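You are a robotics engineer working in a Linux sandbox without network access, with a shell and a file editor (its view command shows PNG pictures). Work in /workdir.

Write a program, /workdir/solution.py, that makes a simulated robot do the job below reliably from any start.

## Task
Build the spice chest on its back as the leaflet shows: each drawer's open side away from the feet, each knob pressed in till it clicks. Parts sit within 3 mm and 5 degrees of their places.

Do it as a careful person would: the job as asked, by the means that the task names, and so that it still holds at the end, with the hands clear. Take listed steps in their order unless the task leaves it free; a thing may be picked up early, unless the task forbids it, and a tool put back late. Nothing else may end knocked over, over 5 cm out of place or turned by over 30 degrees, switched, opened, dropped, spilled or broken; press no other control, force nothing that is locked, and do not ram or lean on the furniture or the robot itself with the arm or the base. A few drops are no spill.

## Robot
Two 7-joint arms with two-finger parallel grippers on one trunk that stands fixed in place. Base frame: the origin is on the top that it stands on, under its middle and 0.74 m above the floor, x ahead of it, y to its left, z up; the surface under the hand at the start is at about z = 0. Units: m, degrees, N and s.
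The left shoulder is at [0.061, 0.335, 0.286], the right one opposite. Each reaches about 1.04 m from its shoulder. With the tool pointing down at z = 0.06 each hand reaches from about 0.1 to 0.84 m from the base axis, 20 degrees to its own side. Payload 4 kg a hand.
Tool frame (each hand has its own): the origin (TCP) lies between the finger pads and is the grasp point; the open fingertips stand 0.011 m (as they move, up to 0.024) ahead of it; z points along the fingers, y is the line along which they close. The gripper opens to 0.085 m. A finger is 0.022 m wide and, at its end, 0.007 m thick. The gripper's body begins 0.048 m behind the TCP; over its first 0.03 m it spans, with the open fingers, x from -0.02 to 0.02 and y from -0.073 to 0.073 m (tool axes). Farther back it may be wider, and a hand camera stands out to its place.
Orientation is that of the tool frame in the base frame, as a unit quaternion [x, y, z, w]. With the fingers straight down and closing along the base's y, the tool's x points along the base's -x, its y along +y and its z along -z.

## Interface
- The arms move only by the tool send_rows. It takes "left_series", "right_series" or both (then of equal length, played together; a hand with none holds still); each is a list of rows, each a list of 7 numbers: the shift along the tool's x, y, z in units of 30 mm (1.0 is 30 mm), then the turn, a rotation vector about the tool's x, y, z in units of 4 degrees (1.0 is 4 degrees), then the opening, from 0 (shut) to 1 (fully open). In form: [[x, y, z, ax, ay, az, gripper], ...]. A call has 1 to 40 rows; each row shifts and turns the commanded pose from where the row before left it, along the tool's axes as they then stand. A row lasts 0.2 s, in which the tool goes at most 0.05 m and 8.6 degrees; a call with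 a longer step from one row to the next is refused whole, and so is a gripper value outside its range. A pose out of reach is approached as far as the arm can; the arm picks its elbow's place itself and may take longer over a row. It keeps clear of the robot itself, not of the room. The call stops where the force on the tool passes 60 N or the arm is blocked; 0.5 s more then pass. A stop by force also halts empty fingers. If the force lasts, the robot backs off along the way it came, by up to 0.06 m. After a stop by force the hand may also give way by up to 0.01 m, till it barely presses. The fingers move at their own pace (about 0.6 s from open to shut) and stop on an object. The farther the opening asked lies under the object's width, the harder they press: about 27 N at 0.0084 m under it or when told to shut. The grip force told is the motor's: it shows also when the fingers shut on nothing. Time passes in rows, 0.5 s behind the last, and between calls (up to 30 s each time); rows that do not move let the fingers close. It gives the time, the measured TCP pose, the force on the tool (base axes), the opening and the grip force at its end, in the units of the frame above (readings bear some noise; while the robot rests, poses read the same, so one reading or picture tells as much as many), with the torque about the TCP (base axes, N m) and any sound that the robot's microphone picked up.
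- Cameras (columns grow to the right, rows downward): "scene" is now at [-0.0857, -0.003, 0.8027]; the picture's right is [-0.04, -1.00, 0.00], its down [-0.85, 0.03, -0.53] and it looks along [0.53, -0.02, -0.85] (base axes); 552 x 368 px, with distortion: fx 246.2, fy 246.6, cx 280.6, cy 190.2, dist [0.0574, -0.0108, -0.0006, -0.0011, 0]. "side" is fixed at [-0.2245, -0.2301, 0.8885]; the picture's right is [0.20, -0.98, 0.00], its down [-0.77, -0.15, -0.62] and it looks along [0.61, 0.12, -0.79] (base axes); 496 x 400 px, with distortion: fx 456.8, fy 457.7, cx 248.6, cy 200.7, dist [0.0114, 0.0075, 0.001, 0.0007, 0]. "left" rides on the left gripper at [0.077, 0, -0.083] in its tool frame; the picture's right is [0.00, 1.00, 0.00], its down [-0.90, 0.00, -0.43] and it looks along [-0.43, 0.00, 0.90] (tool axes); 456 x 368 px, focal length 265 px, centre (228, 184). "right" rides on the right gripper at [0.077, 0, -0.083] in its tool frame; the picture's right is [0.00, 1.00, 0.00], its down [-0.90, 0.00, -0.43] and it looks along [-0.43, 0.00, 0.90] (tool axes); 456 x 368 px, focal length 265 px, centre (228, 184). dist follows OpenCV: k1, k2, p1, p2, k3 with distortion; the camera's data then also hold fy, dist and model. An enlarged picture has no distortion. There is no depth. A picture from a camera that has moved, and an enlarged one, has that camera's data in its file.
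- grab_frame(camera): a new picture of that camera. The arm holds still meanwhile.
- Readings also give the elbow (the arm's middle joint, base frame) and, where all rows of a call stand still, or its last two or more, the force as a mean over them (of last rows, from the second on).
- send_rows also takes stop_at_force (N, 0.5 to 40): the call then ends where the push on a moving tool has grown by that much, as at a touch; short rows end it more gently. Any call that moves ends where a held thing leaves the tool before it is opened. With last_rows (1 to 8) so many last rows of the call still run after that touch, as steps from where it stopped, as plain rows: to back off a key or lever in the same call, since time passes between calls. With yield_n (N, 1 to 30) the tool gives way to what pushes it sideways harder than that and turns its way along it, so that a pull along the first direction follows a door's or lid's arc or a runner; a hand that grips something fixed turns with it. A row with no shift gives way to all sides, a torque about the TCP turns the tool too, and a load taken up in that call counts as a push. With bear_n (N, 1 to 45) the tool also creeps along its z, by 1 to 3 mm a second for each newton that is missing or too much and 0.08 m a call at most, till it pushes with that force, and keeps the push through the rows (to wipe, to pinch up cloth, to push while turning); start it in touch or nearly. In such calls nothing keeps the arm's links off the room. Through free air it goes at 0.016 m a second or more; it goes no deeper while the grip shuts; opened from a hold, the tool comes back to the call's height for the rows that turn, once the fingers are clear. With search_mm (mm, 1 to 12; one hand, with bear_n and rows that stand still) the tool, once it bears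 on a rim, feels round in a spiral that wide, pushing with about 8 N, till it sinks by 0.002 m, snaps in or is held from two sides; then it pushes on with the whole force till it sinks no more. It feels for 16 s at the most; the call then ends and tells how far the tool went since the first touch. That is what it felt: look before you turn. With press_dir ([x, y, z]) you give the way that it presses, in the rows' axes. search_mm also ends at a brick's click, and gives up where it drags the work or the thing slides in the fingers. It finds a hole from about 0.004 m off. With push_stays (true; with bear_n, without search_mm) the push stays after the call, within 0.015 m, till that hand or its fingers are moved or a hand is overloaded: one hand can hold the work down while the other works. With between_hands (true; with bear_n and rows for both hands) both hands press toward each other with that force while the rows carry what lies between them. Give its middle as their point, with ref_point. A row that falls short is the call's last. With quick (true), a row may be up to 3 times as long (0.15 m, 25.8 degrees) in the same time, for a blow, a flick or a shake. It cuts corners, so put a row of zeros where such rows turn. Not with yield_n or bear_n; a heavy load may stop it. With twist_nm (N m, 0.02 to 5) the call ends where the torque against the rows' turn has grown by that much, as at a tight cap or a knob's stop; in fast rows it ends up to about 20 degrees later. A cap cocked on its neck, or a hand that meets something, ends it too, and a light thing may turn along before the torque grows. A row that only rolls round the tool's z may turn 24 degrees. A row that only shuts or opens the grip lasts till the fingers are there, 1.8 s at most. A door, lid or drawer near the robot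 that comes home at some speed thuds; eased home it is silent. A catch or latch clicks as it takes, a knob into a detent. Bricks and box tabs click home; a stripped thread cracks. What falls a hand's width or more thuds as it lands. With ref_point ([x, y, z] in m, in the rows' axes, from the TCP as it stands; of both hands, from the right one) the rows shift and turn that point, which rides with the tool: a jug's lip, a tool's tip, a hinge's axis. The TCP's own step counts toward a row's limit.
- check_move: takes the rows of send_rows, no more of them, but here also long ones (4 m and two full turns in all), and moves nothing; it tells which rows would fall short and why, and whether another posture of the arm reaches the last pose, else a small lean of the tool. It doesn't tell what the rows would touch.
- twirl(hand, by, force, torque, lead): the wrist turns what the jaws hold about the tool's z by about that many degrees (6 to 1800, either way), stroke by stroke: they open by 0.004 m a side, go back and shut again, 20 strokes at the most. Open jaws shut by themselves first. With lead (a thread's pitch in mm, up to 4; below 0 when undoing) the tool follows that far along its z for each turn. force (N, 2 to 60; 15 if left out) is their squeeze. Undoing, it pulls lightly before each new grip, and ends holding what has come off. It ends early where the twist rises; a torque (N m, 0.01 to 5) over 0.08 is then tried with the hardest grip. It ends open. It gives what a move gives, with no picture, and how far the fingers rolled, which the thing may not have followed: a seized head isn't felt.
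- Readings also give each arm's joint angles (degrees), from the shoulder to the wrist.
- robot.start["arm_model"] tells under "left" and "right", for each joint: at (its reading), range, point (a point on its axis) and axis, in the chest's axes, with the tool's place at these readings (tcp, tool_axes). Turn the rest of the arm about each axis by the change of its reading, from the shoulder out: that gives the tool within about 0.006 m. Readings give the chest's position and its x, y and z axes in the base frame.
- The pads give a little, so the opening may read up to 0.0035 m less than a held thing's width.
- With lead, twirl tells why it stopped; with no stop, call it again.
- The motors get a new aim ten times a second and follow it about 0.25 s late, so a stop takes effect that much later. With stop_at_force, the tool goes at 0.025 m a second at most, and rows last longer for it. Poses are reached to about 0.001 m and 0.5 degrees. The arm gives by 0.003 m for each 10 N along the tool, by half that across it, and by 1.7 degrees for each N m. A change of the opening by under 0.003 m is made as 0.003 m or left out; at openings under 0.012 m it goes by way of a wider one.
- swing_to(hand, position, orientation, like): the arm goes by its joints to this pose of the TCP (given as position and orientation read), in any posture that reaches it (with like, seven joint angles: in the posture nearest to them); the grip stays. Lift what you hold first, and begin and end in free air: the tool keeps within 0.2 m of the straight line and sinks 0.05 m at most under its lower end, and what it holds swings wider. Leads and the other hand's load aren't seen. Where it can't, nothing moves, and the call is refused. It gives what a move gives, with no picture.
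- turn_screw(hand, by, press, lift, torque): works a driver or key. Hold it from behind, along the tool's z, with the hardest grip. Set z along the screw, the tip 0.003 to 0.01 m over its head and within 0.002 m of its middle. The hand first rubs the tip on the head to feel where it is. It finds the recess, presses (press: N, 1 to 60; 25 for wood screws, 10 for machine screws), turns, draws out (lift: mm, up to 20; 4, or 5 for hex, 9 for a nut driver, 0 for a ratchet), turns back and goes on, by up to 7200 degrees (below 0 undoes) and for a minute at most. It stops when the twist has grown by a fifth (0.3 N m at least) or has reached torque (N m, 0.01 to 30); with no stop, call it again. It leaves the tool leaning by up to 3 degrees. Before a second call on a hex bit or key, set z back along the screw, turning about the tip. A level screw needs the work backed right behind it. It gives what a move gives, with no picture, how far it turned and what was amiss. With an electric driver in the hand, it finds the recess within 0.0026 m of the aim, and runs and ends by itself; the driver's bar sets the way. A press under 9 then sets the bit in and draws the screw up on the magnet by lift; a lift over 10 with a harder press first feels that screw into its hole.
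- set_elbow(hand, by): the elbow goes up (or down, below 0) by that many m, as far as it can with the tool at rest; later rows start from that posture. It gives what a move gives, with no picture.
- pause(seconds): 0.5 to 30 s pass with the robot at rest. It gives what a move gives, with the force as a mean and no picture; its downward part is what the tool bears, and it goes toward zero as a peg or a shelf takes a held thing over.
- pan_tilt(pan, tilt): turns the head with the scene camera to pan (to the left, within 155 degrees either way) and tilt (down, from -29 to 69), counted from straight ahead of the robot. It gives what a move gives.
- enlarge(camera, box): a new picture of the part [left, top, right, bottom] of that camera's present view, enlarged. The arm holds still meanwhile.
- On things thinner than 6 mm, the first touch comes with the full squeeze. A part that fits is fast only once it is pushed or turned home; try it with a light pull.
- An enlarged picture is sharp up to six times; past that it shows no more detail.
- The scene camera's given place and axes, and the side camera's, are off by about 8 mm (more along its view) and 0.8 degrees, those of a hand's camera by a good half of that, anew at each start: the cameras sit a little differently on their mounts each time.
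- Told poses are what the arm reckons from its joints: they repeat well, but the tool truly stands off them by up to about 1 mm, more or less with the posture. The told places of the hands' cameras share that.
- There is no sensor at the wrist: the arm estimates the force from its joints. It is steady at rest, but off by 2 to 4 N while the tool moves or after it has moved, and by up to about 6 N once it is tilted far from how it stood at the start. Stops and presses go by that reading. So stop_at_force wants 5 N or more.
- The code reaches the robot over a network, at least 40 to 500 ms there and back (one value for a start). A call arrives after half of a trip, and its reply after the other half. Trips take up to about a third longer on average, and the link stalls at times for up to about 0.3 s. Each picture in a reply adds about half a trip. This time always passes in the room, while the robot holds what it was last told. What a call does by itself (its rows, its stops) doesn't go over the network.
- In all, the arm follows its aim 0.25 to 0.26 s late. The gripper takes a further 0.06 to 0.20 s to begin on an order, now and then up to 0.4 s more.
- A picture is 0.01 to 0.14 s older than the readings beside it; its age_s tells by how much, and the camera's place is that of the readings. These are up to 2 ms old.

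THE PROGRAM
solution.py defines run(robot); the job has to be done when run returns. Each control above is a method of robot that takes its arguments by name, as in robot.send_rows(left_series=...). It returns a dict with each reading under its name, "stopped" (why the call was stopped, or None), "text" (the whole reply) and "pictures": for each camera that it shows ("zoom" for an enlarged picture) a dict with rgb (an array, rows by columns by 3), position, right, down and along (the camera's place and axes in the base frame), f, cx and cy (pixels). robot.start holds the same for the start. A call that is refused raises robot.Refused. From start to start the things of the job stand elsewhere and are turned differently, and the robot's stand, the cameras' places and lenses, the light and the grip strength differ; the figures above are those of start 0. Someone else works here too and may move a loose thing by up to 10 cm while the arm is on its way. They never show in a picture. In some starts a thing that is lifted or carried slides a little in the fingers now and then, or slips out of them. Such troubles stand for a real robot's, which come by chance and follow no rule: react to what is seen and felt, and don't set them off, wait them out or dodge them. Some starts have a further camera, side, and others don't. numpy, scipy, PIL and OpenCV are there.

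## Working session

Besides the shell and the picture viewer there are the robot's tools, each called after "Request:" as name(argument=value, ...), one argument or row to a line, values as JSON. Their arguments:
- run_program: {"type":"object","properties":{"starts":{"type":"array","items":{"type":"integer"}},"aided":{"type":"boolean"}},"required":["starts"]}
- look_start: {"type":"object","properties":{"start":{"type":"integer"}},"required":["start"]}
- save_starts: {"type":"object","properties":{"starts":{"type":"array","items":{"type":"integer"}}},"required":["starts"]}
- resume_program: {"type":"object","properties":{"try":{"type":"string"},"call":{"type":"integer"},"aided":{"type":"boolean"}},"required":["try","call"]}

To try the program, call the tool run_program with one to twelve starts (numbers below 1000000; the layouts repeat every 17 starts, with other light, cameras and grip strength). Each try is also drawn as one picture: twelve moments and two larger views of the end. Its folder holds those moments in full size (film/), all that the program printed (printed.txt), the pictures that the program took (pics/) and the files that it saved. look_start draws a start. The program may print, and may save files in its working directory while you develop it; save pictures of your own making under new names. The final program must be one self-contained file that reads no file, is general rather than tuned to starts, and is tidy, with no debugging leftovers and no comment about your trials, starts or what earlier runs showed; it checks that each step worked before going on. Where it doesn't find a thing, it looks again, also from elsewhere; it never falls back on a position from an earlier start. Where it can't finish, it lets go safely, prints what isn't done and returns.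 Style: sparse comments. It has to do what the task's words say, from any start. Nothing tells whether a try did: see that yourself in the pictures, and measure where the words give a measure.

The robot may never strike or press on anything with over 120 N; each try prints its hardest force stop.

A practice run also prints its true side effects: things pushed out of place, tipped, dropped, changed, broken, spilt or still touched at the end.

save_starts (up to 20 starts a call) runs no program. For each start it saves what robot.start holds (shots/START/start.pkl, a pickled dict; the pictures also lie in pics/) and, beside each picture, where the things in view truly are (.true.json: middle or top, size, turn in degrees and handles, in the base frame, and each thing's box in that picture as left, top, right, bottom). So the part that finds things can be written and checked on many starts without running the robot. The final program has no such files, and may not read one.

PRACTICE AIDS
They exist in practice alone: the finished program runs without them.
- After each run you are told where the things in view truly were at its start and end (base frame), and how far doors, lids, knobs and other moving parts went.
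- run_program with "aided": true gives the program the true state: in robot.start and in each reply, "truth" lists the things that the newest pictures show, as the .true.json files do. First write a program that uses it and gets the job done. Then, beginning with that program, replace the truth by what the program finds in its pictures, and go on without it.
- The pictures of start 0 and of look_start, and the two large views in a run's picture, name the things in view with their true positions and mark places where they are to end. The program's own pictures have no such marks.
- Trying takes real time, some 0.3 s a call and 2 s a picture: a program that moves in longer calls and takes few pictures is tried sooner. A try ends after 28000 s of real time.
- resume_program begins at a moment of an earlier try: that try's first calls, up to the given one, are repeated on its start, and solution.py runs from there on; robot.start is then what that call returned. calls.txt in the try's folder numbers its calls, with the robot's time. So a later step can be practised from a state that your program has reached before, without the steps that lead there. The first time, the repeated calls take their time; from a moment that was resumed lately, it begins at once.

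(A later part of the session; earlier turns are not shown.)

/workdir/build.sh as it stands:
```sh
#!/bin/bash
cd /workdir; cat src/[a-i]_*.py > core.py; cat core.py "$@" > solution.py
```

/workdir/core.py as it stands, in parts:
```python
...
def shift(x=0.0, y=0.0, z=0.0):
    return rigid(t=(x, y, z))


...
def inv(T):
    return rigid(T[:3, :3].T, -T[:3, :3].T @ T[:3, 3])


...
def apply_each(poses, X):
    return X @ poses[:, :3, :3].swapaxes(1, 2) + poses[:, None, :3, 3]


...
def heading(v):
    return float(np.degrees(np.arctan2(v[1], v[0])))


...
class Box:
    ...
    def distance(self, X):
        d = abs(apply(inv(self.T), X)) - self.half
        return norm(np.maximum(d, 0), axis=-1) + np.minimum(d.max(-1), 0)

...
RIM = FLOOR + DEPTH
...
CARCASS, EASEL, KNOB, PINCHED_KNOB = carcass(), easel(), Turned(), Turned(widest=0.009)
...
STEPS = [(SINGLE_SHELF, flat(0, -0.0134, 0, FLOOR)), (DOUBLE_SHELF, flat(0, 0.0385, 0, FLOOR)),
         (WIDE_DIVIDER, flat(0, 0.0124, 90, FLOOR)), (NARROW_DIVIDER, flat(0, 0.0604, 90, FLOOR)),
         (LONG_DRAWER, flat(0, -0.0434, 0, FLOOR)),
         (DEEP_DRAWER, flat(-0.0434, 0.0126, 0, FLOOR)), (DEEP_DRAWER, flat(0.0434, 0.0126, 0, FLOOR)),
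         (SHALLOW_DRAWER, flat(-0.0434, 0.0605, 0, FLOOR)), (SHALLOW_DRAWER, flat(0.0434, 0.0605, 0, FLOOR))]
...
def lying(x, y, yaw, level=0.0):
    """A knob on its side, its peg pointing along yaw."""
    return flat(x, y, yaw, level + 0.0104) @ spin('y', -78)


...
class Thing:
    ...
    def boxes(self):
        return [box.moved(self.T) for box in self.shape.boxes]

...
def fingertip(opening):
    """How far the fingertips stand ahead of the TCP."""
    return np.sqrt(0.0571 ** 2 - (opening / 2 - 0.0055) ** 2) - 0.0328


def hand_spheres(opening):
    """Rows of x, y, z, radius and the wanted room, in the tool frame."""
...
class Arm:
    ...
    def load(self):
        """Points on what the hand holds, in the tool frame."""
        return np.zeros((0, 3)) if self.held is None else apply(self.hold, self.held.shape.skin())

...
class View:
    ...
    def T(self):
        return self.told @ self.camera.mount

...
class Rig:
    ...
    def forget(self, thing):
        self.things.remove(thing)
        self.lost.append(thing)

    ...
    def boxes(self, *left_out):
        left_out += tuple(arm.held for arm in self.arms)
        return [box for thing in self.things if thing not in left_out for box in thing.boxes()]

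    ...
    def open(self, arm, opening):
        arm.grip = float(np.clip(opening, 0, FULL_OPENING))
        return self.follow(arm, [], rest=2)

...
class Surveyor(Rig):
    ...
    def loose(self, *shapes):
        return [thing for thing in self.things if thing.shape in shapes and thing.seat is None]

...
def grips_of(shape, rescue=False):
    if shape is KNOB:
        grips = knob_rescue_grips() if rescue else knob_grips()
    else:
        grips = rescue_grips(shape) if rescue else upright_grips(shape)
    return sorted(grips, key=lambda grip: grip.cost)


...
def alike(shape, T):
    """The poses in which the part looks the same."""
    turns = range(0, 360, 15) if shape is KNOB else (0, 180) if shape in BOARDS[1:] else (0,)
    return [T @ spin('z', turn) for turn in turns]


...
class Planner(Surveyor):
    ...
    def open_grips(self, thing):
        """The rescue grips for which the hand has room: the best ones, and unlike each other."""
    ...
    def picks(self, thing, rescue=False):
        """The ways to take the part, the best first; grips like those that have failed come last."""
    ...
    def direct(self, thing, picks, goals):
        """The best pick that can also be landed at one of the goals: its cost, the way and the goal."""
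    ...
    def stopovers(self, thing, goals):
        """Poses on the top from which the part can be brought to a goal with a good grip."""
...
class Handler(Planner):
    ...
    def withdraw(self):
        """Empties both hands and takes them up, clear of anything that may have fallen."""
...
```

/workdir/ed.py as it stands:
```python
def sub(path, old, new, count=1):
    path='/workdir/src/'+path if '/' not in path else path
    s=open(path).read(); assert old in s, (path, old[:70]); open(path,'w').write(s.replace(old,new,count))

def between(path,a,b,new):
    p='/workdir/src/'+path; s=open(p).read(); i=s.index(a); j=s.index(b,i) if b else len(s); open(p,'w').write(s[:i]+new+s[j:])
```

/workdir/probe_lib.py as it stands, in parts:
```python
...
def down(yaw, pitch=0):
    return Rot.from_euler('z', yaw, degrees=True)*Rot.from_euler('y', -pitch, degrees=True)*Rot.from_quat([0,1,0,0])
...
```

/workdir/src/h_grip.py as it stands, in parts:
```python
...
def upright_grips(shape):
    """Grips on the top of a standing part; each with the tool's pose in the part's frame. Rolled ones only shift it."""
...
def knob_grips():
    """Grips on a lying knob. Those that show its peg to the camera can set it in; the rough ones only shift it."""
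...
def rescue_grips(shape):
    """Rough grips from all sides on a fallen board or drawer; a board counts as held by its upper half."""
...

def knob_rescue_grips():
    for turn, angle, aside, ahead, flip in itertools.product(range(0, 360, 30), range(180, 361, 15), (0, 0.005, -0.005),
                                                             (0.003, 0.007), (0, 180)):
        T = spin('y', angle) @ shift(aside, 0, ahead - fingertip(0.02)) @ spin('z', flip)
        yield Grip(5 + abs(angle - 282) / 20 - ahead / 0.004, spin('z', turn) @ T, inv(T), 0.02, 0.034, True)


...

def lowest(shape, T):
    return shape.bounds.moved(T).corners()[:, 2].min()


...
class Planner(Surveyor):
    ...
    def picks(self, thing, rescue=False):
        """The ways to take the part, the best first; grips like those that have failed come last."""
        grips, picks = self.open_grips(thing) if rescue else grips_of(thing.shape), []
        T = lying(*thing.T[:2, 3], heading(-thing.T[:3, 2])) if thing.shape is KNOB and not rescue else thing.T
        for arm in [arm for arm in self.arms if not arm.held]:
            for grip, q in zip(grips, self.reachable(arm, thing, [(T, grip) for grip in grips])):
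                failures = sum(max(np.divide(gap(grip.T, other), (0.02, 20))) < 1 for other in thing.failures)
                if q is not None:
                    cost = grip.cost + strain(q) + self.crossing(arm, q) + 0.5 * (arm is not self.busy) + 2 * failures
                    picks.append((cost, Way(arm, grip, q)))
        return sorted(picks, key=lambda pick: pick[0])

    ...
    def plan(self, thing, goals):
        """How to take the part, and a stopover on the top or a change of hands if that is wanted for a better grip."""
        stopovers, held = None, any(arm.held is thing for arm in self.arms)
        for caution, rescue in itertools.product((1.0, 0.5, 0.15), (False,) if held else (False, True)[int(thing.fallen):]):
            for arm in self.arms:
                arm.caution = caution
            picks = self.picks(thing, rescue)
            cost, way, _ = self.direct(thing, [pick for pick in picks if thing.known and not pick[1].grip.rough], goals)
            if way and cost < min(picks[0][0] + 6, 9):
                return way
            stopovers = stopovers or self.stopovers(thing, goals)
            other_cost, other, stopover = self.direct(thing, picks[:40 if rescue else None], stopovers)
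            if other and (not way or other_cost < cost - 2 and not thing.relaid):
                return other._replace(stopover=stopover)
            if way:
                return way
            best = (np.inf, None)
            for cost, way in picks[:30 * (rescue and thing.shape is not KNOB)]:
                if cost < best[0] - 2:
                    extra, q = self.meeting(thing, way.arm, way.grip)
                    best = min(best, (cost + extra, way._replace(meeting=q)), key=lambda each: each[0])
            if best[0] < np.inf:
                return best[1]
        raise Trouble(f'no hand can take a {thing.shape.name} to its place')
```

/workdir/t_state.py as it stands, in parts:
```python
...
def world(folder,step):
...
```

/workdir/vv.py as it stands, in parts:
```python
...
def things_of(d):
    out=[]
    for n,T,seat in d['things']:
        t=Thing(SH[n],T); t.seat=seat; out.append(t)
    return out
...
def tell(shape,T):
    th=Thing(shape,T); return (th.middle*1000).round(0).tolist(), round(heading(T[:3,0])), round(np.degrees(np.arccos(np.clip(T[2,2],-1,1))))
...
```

Request:
resume_program(
  try="029_start40",
  call=568,
)

```text
start 40: the program ran to its end; ended at 1327 s after 64 calls; force stops 0; side effects: none; picture: runs/032_start40/film.png
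truly, at the start (base frame, m): spice chest carcass middle [0.315, -0.019, 0.047], turned 9.0 degrees; single groove shelf middle [0.27, 0.228, 0.046], turned -87.0 degrees; double groove shelf middle [0.312, 0.23, 0.046], turned -87.0 degrees; wide divider middle [0.226, 0.271, 0.046], turned -87.0 degrees; narrow divider middle [0.23, 0.181, 0.046], turned -87.0 degrees; long drawer box middle [0.101, -0.001, 0.04], turned 86.0 degrees; deep drawer box middle [0.285, -0.277, 0.04], turned 51.0 degrees; deep drawer box middle [0.132, -0.158, 0.04], turned -125.0 degrees; shallow drawer box middle [-0.066, -0.137, 0.04], turned 62.0 degrees; shallow drawer box middle [0.468, -0.301, 0.04], turned 8.0 degrees; turned walnut knob middle [0.422, 0.186, 0.008], turned -84.0 degrees; turned walnut knob middle [0.093, 0.203, 0.008], turned -7.0 degrees; turned walnut knob middle [0.135, 0.339, 0.008], turned 38.0 degrees; turned walnut knob middle [0.385, 0.324, 0.008], turned 71.0 degrees; turned walnut knob middle [0.078, 0.144, 0.008], turned -73.0 degrees; turned walnut knob middle [0.368, 0.194, 0.008], turned -147.0 degrees
truly, at the end (base frame, m): spice chest carcass middle [0.315, -0.019, 0.047], turned 9.0 degrees; single groove shelf middle [0.318, -0.033, 0.046], turned 9.0 degrees; double groove shelf middle [0.31, 0.019, 0.046], turned 9.0 degrees; wide divider middle [0.314, -0.007, 0.046], turned -81.0 degrees; narrow divider middle [0.306, 0.04, 0.046], turned 100.0 degrees; long drawer box middle [0.322, -0.063, 0.046], turned 9.0 degrees; deep drawer box middle [0.357, 0.0, 0.046], turned 9.0 degrees; deep drawer box middle [0.271, -0.014, 0.046], turned 9.0 degrees; shallow drawer box middle [0.263, 0.034, 0.046], turned 9.0 degrees; shallow drawer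 box middle [0.349, 0.048, 0.046], turned 9.0 degrees; turned walnut knob middle [0.365, -0.056, 0.093], turned 25.0 degrees; turned walnut knob middle [0.263, 0.034, 0.093], turned 153.0 degrees; turned walnut knob middle [0.349, 0.048, 0.093], turned 114.0 degrees; turned walnut knob middle [0.357, 0.0, 0.093], turned -66.0 degrees; turned walnut knob middle [0.271, -0.014, 0.093], turned -81.0 degrees; turned walnut knob middle [0.279, -0.07, 0.093], turned -82.0 degrees
clock 1327.2 calls 632 pictures 6 MB 133
```

```bash
cd /workdir && cut -c1-200 runs/032_start40/log.txt
```

```text
[568 1191s] step 14
[568 1191s] plan knob left 7.2856 0.5 stopover 
[577 1220s] sight 0.945 0.0 [-0.18 -0.36  0.51  2.32 -1.87  0.  ]
[578 1221s] near 0 [ 0.26 -0.25  0.45] [-0.29  0.16  0.17]
[580 1225s] grip 0.0207 0.0277 [ 0.11 -0.03 -0.17  0.23  0.06 -0.13]
[593 1257s] set down [ 0.93 -0.91 -0.47] [-2.4 -0.8  1.5]
[595 1259s] plan knob left 0.0 1.0  
[600 1269s] sight 1.0 0.0 [  0.38  -1.21  -4.58 -11.01   0.41  -2.36]
[600 1269s] plan knob left 0.0 1.0  
[604 1275s] sight 1.0 0.0 [ 0.08 -0.2  -0.22  0.    0.03 -0.  ]
[605 1277s] near 0 [-0.22 -0.28  0.33] [ 0.14 -0.15 -0.09]
[607 1281s] grip 0.0192 0.02 [-0.43 -0.44  0.19  0.14 -0.15 -0.09]
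[614 1293s] hold 1 1.0 [ 0.47 -0.22  0.75 -0.1  -0.5  -0.  ] 1.0
[615 1293s] hole 1.0 [ 0.51 -0.62  0.54] 1.0
[615 1293s] mouth [349.29  47.23  86.  ]
[618 1296s] hold 1 1.0 [-0.06  0.36 -0.56  0.11  0.09  0.  ] 1.0
[618 1296s] hole 1.0 [-0.13  0.23 -0.67] 1.0
[618 1296s] mouth [348.95  47.67  85.22]
[619 1298s] near 0 [0.33 0.42 0.01] [-0.09 -0.09 -0.02]
[620 1300s] down -7.4279 [-1.7  0.2 -1.4]
[625 1307s] near 0 [-0.24  0.03  0.45] [ 0.11  0.2  -0.  ]
  call 626 send_rows heard: snap stopped in row 20 (left hand): the force on the tool changed by as much as was asked; the commanded pose now lies on the row's line, as far along as the tool got
[626 1312s] thumb [ 0.86 -0.38  0.25] [-0.4 -1.1 -1.7] snap
calibration [array([ 1.59,  1.5 ,  8.23,  0.17, -0.06,  0.31]), array([-4.09,  1.88, -3.34,  0.45, -0.06, -0.38]), array([ 0.5 , -8.53, -1.34,  0.56, -0.7 ,  0.38])]
```

```bash
cd /workdir && ls && cat t_state.py | head -60
```

```text
br.sh
build.sh
core.py
dev.py
dev_resume
dev_truth
ed.py
ef.py
final.py
hook_trials.py
kin.py
lg.sh
log.txt
m2.py
m3.py
m4.py
m5.py
m6.py
m_carc.py
mock.py
mont.py
pics
probe_lib.py
rec.py
runs
shots
solution.py
src
src_018
start0
summ.py
t_a.py
t_b.py
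t_block.py
t_cal.py
t_det.py
t_div.py
t_dr.py
t_dr2.py
t_escape.py
t_fall.py
t_feas.py
t_feas2.py
t_k.py
t_kn.py
t_knobs.py
t_mock.py
t_plan.py
t_plan2.py
t_prep.py
t_route.py
t_scene.py
t_seek.py
t_sight.py
t_state.py
t_tmp.py
tail_collect.py
tail_dev.py
tail_final.py
vv.py
from vv import *
from mock import Mock
np.set_printoptions(suppress=True,precision=2,linewidth=200)
def world(folder,step):
    start=int(folder.split('start')[1]); m=Mock(start%17); s=Builder(m)
    st=pickle.loads(pickle.load(open(f'runs/{folder}/states.pkl','rb'))[step])
    for nm,dd in st['things']:
        t=Thing(SH[nm],dd['T']); t.__dict__.update(dd); s.things.append(t)
    s.easel,s.chest=s.things[:2]; s.ground=st['ground']; s.log=lambda *a:None
    for arm in s.arms:
        a=m.arms[arm.name]; a.q=arm.parking.copy(); a.T=a.forward(a.q[None])[0][0]
    s.call('pause'); s.unknown=[]
    for arm in s.arms: arm.aim=arm.T
    return m,s
SEATS=STEPS
if __name__=='__main__':
    m,s=world(sys.argv[1],int(sys.argv[2])); shape,seat=SEATS[int(sys.argv[2])]
    print([(t.shape.name[:6],t.middle*1000) for t in s.things if t.seat is None])
    th=min(s.loose(shape),key=lambda t:norm(t.middle-s.chest.middle)); goals=alike(shape,s.chest.T@seat)
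    s.busy=s.arms[0]
    way=s.plan(th,goals); arm,g,q=way[:3]; print(arm.name,g.cost,np.degrees(q),th.middle)
    s.travel(arm,q,g.opening); T=th.T@g.T; s.move(arm,T); s.open(arm,g.width); arm.held,arm.hold=th,g.hold; s.move(arm,raised(T,lift_of(th)))
    print(np.degrees(arm.q),arm.T[:3,3],arm.T[:3,2])
    room=lambda Q,margin=0.0: s.room(arm,Q,arm.opening,load=arm.load(),parked=False,margin=margin)
    print([(len(Q),h[-1].round(2)) for Q,h in s.exits(arm,arm.q,room)], room(arm.q[None]))
    L=s.landings(arm,th,g.hold,g.width,goals); print([(round(c,2),np.degrees(q).round()) for c,_,q in L[:4]])
    for c,_,q in L[:4]:
        t0=time.time(); print(s.route(arm,q,arm.opening)[0] is not None,time.time()-t0)
```

```bash
cd /workdir && cat > t_tmp.py <<'E'
from t_state import *
m,s=world('029_start43',14)
d=pickle.load(open('runs/031_start43/views.pkl','rb'))
s.things=things_of(d); s.easel,s.chest=s.things[:2]
th=s.loose(KNOB)[0]; print(tell(KNOB,th.T),th.T[:3,3],th.fallen)
goals=alike(KNOB,s.chest.T@STEPS[14][1])
G=s.open_grips(th); print(len(G),len(grips_of(KNOB,True)))
grips=grips_of(KNOB,True); tools=th.T@np.array([g.T for g in grips])
ok=tools[:,2,2]<-.35; print(ok.sum())
tips=np.array([(x,y*.014,fingertip(.02)) for x in (-.011,.011) for y in (-1,1)]); ok&=apply_each(tools,tips)[...,2].min(1)>.0012; print(ok.sum())
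hand=hand_spheres(.034); X=apply_each(tools[ok],hand[:,:3])
for b in s.boxes():
    if b.distance(th.middle)<.3: print(((b.distance(X)-hand[:,3]-hand[:,4]).min(1)>0).sum(),end=' ')
P=s.picks(th,True); print('picks',len(P))
st=s.stopovers(th,goals); print(len(st)); print(s.direct(th,P[:40],st)[0]); print(s.direct(th,P,st)[0])
for c,w in P[:45]: print(round(c,1),w.arm.name,(inv(w.grip.hold))[:3,2].round(2),(th.T@w.grip.T)[:3,2].round(2))
E
python3 t_tmp.py
```

```text
([198.0, -206.0, 17.0], 4, 148) [ 0.2  -0.21  0.01] True
0 1872
720
54
54 54 54 54 54 54 6 54 54 picks 0
11
inf
inf
```

```bash
cd /workdir && python3 - <<'E'
from ed import *
between('h_grip.py',"def knob_rescue_grips():","def lowest(",'''def on_its_side(T):
    """A knob lying level, with its head where that of the knob at this pose is."""
    return lying(*T[:2, 3], heading(-T[:3, 2]), max(T[2, 3] - 0.0104, 0))


def knob_rescue_grips(T):
    """Rough grips on the head of a knob at any pose; those square to its axis can also lay it down."""
    for grip in grips_of(KNOB):
        own = inv(T) @ on_its_side(T) @ grip.T
        yield grip._replace(T=own, cost=grip.cost + 6, rough=True)
        if abs(own[2, 1]) < 0.1 and abs(own[1, 1]) > 0.99:
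            yield grip._replace(T=own, hold=inv(own), rough=True)


@functools.lru_cache(None)
def grips_of(shape, rescue=False):
    grips = knob_grips() if shape is KNOB else rescue_grips(shape) if rescue else upright_grips(shape)
    return sorted(grips, key=lambda grip: grip.cost)


''')
sub('h_grip.py',"""        grips, picks = self.open_grips(thing) if rescue else grips_of(thing.shape), []
        T = lying(*thing.T[:2, 3], heading(-thing.T[:3, 2])) if thing.shape is KNOB and not rescue else thing.T
""","""        T, grips, picks = thing.T, grips_of(thing.shape), []
        if rescue:
            grips = list(knob_rescue_grips(T)) if thing.shape is KNOB else self.open_grips(thing)
        elif thing.shape is KNOB:
            T = lying(*T[:2, 3], heading(-T[:3, 2]))
""")
sub('h_grip.py',"picks[:40 if rescue else None]","picks[:40 if rescue and thing.shape is not KNOB else None]")
E
./build.sh tail_dev.py
cat > t_tmp.py <<'E'
from t_state import *
m,s=world('029_start43',14)
for f in ('031_start43',):
  d=pickle.load(open(f'runs/{f}/views.pkl','rb'))
  s.things=things_of(d); s.easel,s.chest=s.things[:2]
  th=s.loose(KNOB)[0]
  goals=alike(KNOB,s.chest.T@STEPS[14][1])
  for T in (th.T,shift(.3,.25,0)@th.T,lying(.506,-.049,30,RIM),lying(.506,-.049,120,RIM),shift(.25,-.145,.0175+.016)):
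    th.T=T; t0=time.time()
    w=s.plan(th,goals); print(tell(KNOB,T),w.arm.name,w.grip.cost,w.arm.caution,(T@w.grip.T)[:3,2],(w.stopover@inv(w.grip.hold))[:3,2],np.allclose(w.grip.hold,inv(w.grip.T)),time.time()-t0)
E
python3 t_tmp.py; echo "029_start43 14" > dev_resume
```

```text
([198.0, -206.0, 17.0], 4, 148) left 8.133333333333333 1.0 [-0.54  0.06 -0.84] [ 0.53 -0.   -0.85] False 3.5128345489501953
([498.0, 44.0, 17.0], 4, 148) left 12.0 1.0 [ 0.  0. -1.] [ 0. -0. -1.] False 3.790170192718506
([514.0, -45.0, 95.0], 30, 78) left 0.0 1.0 [ 0.64  0.37 -0.67] [-0.64 -0.37 -0.67] True 2.9316024780273438
([502.0, -41.0, 95.0], 120, 78) right 0.4 1.0 [-0.32  0.56 -0.77] [ 0.64 -0.   -0.77] True 3.121389389038086
([250.0, -145.0, 24.0], 0, 0) left 0.0 1.0 [-0.74 -0.   -0.67] [-0.5   0.   -0.87] True 2.8830549716949463
```

Request:
resume_program(
  try="029_start43",
  call=709,
)

```text
start 43: the program ran to its end; ended at 2028 s after 163 calls; force stops 0; side effects: none; picture: runs/033_start43/film.png
truly, at the start (base frame, m): spice chest carcass middle [0.564, -0.091, 0.047], turned 93.0 degrees; single groove shelf middle [0.258, -0.028, 0.046], turned -1.0 degrees; double groove shelf middle [0.259, 0.014, 0.046], turned -1.0 degrees; wide divider middle [0.212, -0.069, 0.046], turned -1.0 degrees; narrow divider middle [0.302, -0.07, 0.046], turned -1.0 degrees; long drawer box middle [0.754, -0.159, 0.04], turned -94.0 degrees; deep drawer box middle [0.409, 0.097, 0.04], turned 177.0 degrees; deep drawer box middle [0.896, -0.094, 0.04], turned -35.0 degrees; shallow drawer box middle [0.747, 0.004, 0.04], turned 132.0 degrees; shallow drawer box middle [0.889, 0.082, 0.04], turned 102.0 degrees; turned walnut knob middle [0.36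, -0.146, 0.008], turned -149.0 degrees; turned walnut knob middle [0.386, -0.26, 0.008], turned -53.0 degrees; turned walnut knob middle [0.373, -0.196, 0.008], turned -30.0 degrees; turned walnut knob middle [0.406, -0.238, 0.008], turned 86.0 degrees; turned walnut knob middle [0.381, 0.046, 0.008], turned 95.0 degrees; turned walnut knob middle [0.607, -0.252, 0.008], turned 121.0 degrees
truly, at the end (base frame, m): spice chest carcass middle [0.564, -0.092, 0.047], turned 93.0 degrees; single groove shelf middle [0.577, -0.092, 0.046], turned 93.0 degrees; double groove shelf middle [0.525, -0.094, 0.046], turned -87.0 degrees; wide divider middle [0.551, -0.093, 0.046], turned 2.0 degrees; narrow divider middle [0.503, -0.095, 0.046], turned 3.0 degrees; long drawer box middle [0.608, -0.09, 0.046], turned 93.0 degrees; deep drawer box middle [0.553, -0.136, 0.046], turned 93.0 degrees; deep drawer box middle [0.548, -0.049, 0.046], turned 93.0 degrees; shallow drawer box middle [0.506, -0.139, 0.046], turned 93.0 degrees; shallow drawer box middle [0.501, -0.051, 0.046], turned 93.0 degrees; turned walnut knob middle [0.548, -0.049, 0.093], turned 78.0 degrees; turned walnut knob middle [0.506, -0.139, 0.093], turned -161.0 degrees; turned walnut knob middle [0.501, -0.051, 0.093], turned -132.0 degrees; turned walnut knob middle [0.553, -0.136, 0.093], turned -27.0 degrees; turned walnut knob middle [0.605, -0.046, 0.093], turned -145.0 degrees; turned walnut knob middle [0.61, -0.133, 0.093], turned 63.0 degrees
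clock 2028.3 calls 872 pictures 18 MB 186
```

```bash
cd /workdir && cut -c1-200 runs/033_start43/log.txt
```

```text
[709 1595s] step 14
[709 1595s] plan knob left 2.1333 1.0  
[714 1605s] sight 0.4576 0.0 [ -0.18   0.46   1.28 -12.66  -0.47  -1.33]
[714 1605s] TROUBLE a knob is not where it was
[736 1666s] review [ 0.19 -0.21  0.01] knob
[736 1666s] retrace rack 0.7141 True
[736 1666s] block 0.7285 [ 254.72 -145.45    8.74]
[736 1666s] seek knob ([198.0, -207.0, 16.0], 149, 147) 0.8771
[736 1666s] plan knob left 8.1333 1.0 stopover 
[749 1714s] sight 0.9888 0.0 [-0.81  0.12  0.26 -0.15  0.52 -0.  ]
[750 1716s] near 0 [ 0.51 -0.25  0.48] [ 0.09  0.15 -0.04]
[752 1720s] grip 0.0195 0.02 [-0.06  0.32  0.02  0.09  0.04 -0.04]
[761 1745s] set down [ 0.92  0.1  -0.67] [-1.9  1.1  1.9]
[763 1748s] plan knob right 0.35 1.0  
[776 1786s] sight 0.6105 0.0 [ 0.12  0.72 -0.54 -3.29 -0.91 -0.8 ]
[776 1786s] TROUBLE a knob is not where it was
[804 1856s] review [0.68 0.1  0.01] knob
[804 1856s] retrace carcass 0.5976 True
[804 1856s] block 0.0 None
[804 1856s] seek knob ([682.0, 100.0, 16.0], -158, 147) 0.8073
[804 1856s] plan knob right 0.0 1.0 stopover 
[815 1898s] sight 1.0 0.0 [ 0.4  -0.06  0.96  1.75  0.2   0.  ]
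[816 1900s] near 0 [-0.06 -0.14 -0.07] [ 0.09 -0.11  0.1 ]
[818 1904s] grip 0.0195 0.02 [-0.07  0.04  0.02  0.09 -0.11  0.1 ]
[825 1922s] set down [0.14 1.16 0.26] [-2.5 -1.5  4.5]
[827 1925s] plan knob left 0.8 1.0  
[839 1962s] sight 1.0 0.0 [-0.03  4.39 -2.05 -5.69  0.21 -1.16]
[843 1968s] near 3 [-0.02  0.52 -0.24] [ 0.04  0.12 -0.18]
[845 1972s] grip 0.0192 0.02 [-0.5  -0.07  0.1  -0.25 -0.05  0.11]
[852 1984s] hold 1 0.9857 [ 0.63 -0.23 -0.24  0.01 -2.14  0.  ] 0.9857
[853 1984s] hole 1.0 [-1.65  1.1   0.39] 1.0
[853 1984s] mouth [500.84 -52.84  86.  ]
[856 1988s] hold 1 1.0 [-0.48 -0.22 -0.07 -0.1  -0.08 -0.  ] 1.0
[856 1988s] hole 1.0 [-1.71 -1.09 -0.63] 1.0
[856 1988s] mouth [500.76 -52.84  85.94]
[857 1990s] near 0 [-0.18 -0.16  0.29] [ 0.34 -0.09  0.12]
[858 1992s] down -6.9142 [-0.3  1.5 -2. ]
[863 2002s] near 0 [-0.24  0.27 -0.12] [-0.11 -0.11 -0.  ]
  call 864 send_rows heard: snap
[864 2006s] thumb [ 1.19 -1.02 -0.18] [-4.2  3.1 18.3] snap
calibration [array([ 0.6 , -2.03, -6.59,  0.1 , -0.35,  0.51]), array([ 1.99, -3.16,  7.83, -0.33,  0.25,  0.34]), array([ 2.94,  3.78,  3.81, -0.41,  0.3 ,  0.32])]
```

```bash
cd /workdir && cat > dev_hook.py <<'E'
k=b.loose(KNOB)[0]; k.T=b.chest.T@STEPS[14][1]; b.forget(k); b.withdraw()
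E
sed -n 977,981p runs/029_start43/calls.txt
```

```text
977 2261.6 s send_rows
978 2266.4 s send_rows
979 2268.0 s send_rows
980 2269.2 s send_rows
981 2271.4 s send_rows
```

Request:
resume_program(
  try="029_start43",
  call=979,
)

```text
start 43: the program ran to its end; ended at 2428 s after 71 calls; force stops 0; side effects: none; picture: runs/034_start43/film.png
truly, at the start (base frame, m): spice chest carcass middle [0.564, -0.091, 0.047], turned 93.0 degrees; single groove shelf middle [0.258, -0.028, 0.046], turned -1.0 degrees; double groove shelf middle [0.259, 0.014, 0.046], turned -1.0 degrees; wide divider middle [0.212, -0.069, 0.046], turned -1.0 degrees; narrow divider middle [0.302, -0.07, 0.046], turned -1.0 degrees; long drawer box middle [0.754, -0.159, 0.04], turned -94.0 degrees; deep drawer box middle [0.409, 0.097, 0.04], turned 177.0 degrees; deep drawer box middle [0.896, -0.094, 0.04], turned -35.0 degrees; shallow drawer box middle [0.747, 0.004, 0.04], turned 132.0 degrees; shallow drawer box middle [0.889, 0.082, 0.04], turned 102.0 degrees; turned walnut knob middle [0.36, -0.146, 0.008], turned -149.0 degrees; turned walnut knob middle [0.386, -0.26, 0.008], turned -53.0 degrees; turned walnut knob middle [0.373, -0.196, 0.008], turned -30.0 degrees; turned walnut knob middle [0.406, -0.238, 0.008], turned 86.0 degrees; turned walnut knob middle [0.381, 0.046, 0.008], turned 95.0 degrees; turned walnut knob middle [0.607, -0.252, 0.008], turned 121.0 degrees
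truly, at the end (base frame, m): spice chest carcass middle [0.564, -0.092, 0.047], turned 93.0 degrees; single groove shelf middle [0.577, -0.091, 0.046], turned 93.0 degrees; double groove shelf middle [0.525, -0.094, 0.046], turned -87.0 degrees; wide divider middle [0.551, -0.093, 0.046], turned 2.0 degrees; narrow divider middle [0.503, -0.095, 0.046], turned 3.0 degrees; long drawer box middle [0.608, -0.09, 0.046], turned 93.0 degrees; deep drawer box middle [0.553, -0.136, 0.046], turned 93.0 degrees; deep drawer box middle [0.549, -0.049, 0.046], turned 93.0 degrees; shallow drawer box middle [0.506, -0.139, 0.046], turned 93.0 degrees; shallow drawer box middle [0.501, -0.051, 0.046], turned 93.0 degrees; turned walnut knob middle [0.549, -0.049, 0.093], turned 78.0 degrees; turned walnut knob middle [0.506, -0.139, 0.093], turned -161.0 degrees; turned walnut knob middle [0.501, -0.051, 0.093], turned -160.0 degrees; turned walnut knob middle [0.553, -0.136, 0.093], turned -27.0 degrees; turned walnut knob middle [0.605, -0.046, 0.093], turned -145.0 degrees; turned walnut knob middle [0.61, -0.133, 0.093], turned 63.0 degrees
clock 2427.7 calls 780 pictures 10 MB 171
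```

```bash
cd /workdir && rm dev_hook.py; cut -c1-200 runs/034_start43/log.txt
```

```text
[710 2270s] step 14
[725 2298s] review [ 0.5  -0.05  0.09] knob
[725 2298s] retrace carcass 0.7628 True
[725 2298s] block 0.9482 [ 256.17 -144.73    8.55]
[725 2298s] seek knob ([508.0, -50.0, 93.0], 148, 80) 0.9688
[725 2298s] plan knob left 0.0 1.0 stopover 
[736 2338s] sight 0.9858 0.0 [-0.51 -0.3   0.16  0.47 -0.42  0.  ]
[737 2340s] near 0 [-0.33  0.08  0.01] [-0.25 -0.11  0.26]
[739 2344s] grip 0.0195 0.02 [ 0.1   0.12  0.15  0.24 -0.03 -0.03]
[744 2355s] set down [-0.17  0.07 -1.65] [-0.8  0.9  0.3]
[746 2358s] plan knob left 0.4 1.0  
[750 2365s] sight 1.0 0.0 [-0.46 -3.76 -0.33  5.27  0.43  1.11]
[751 2367s] near 0 [0.58 0.45 0.23] [0.02 0.11 0.16]
[753 2371s] grip 0.0192 0.02 [-0.46  0.18 -0.66  0.02  0.11  0.16]
[760 2384s] hold 1 0.9128 [ 1.68  0.48 -0.58  0.79 -0.17  0.  ] 0.9128
[761 2384s] hole 1.0 [-0.13 -0.79  0.6 ] 1.0
[761 2384s] mouth [501.45 -52.38  86.  ]
[764 2388s] hold 1 0.8605 [ 0.38 -0.17  0.08  0.3   0.48 -0.  ] 0.8605
[764 2388s] hole 1.0 [-0.76 -0.63 -0.58] 1.0
[764 2388s] mouth [501.38 -52.49  85.87]
[765 2390s] near 0 [-0.51 -0.28 -0.34] [0.37 0.19 0.01]
[766 2393s] down -5.9159 [-0.1  3.1  1.8]
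[771 2401s] near 0 [0.25 0.11 0.01] [-0.11 -0.11 -0.  ]
  call 772 send_rows heard: snap
[772 2406s] thumb [ 0.69 -0.66  0.09] [-3.5  2.6 19. ] snap
calibration [array([ 0.6 , -2.03, -6.59,  0.1 , -0.35,  0.51]), array([ 1.99, -3.16,  7.83, -0.33,  0.25,  0.34]), array([ 2.94,  3.78,  3.81, -0.41,  0.3 ,  0.32])]
```

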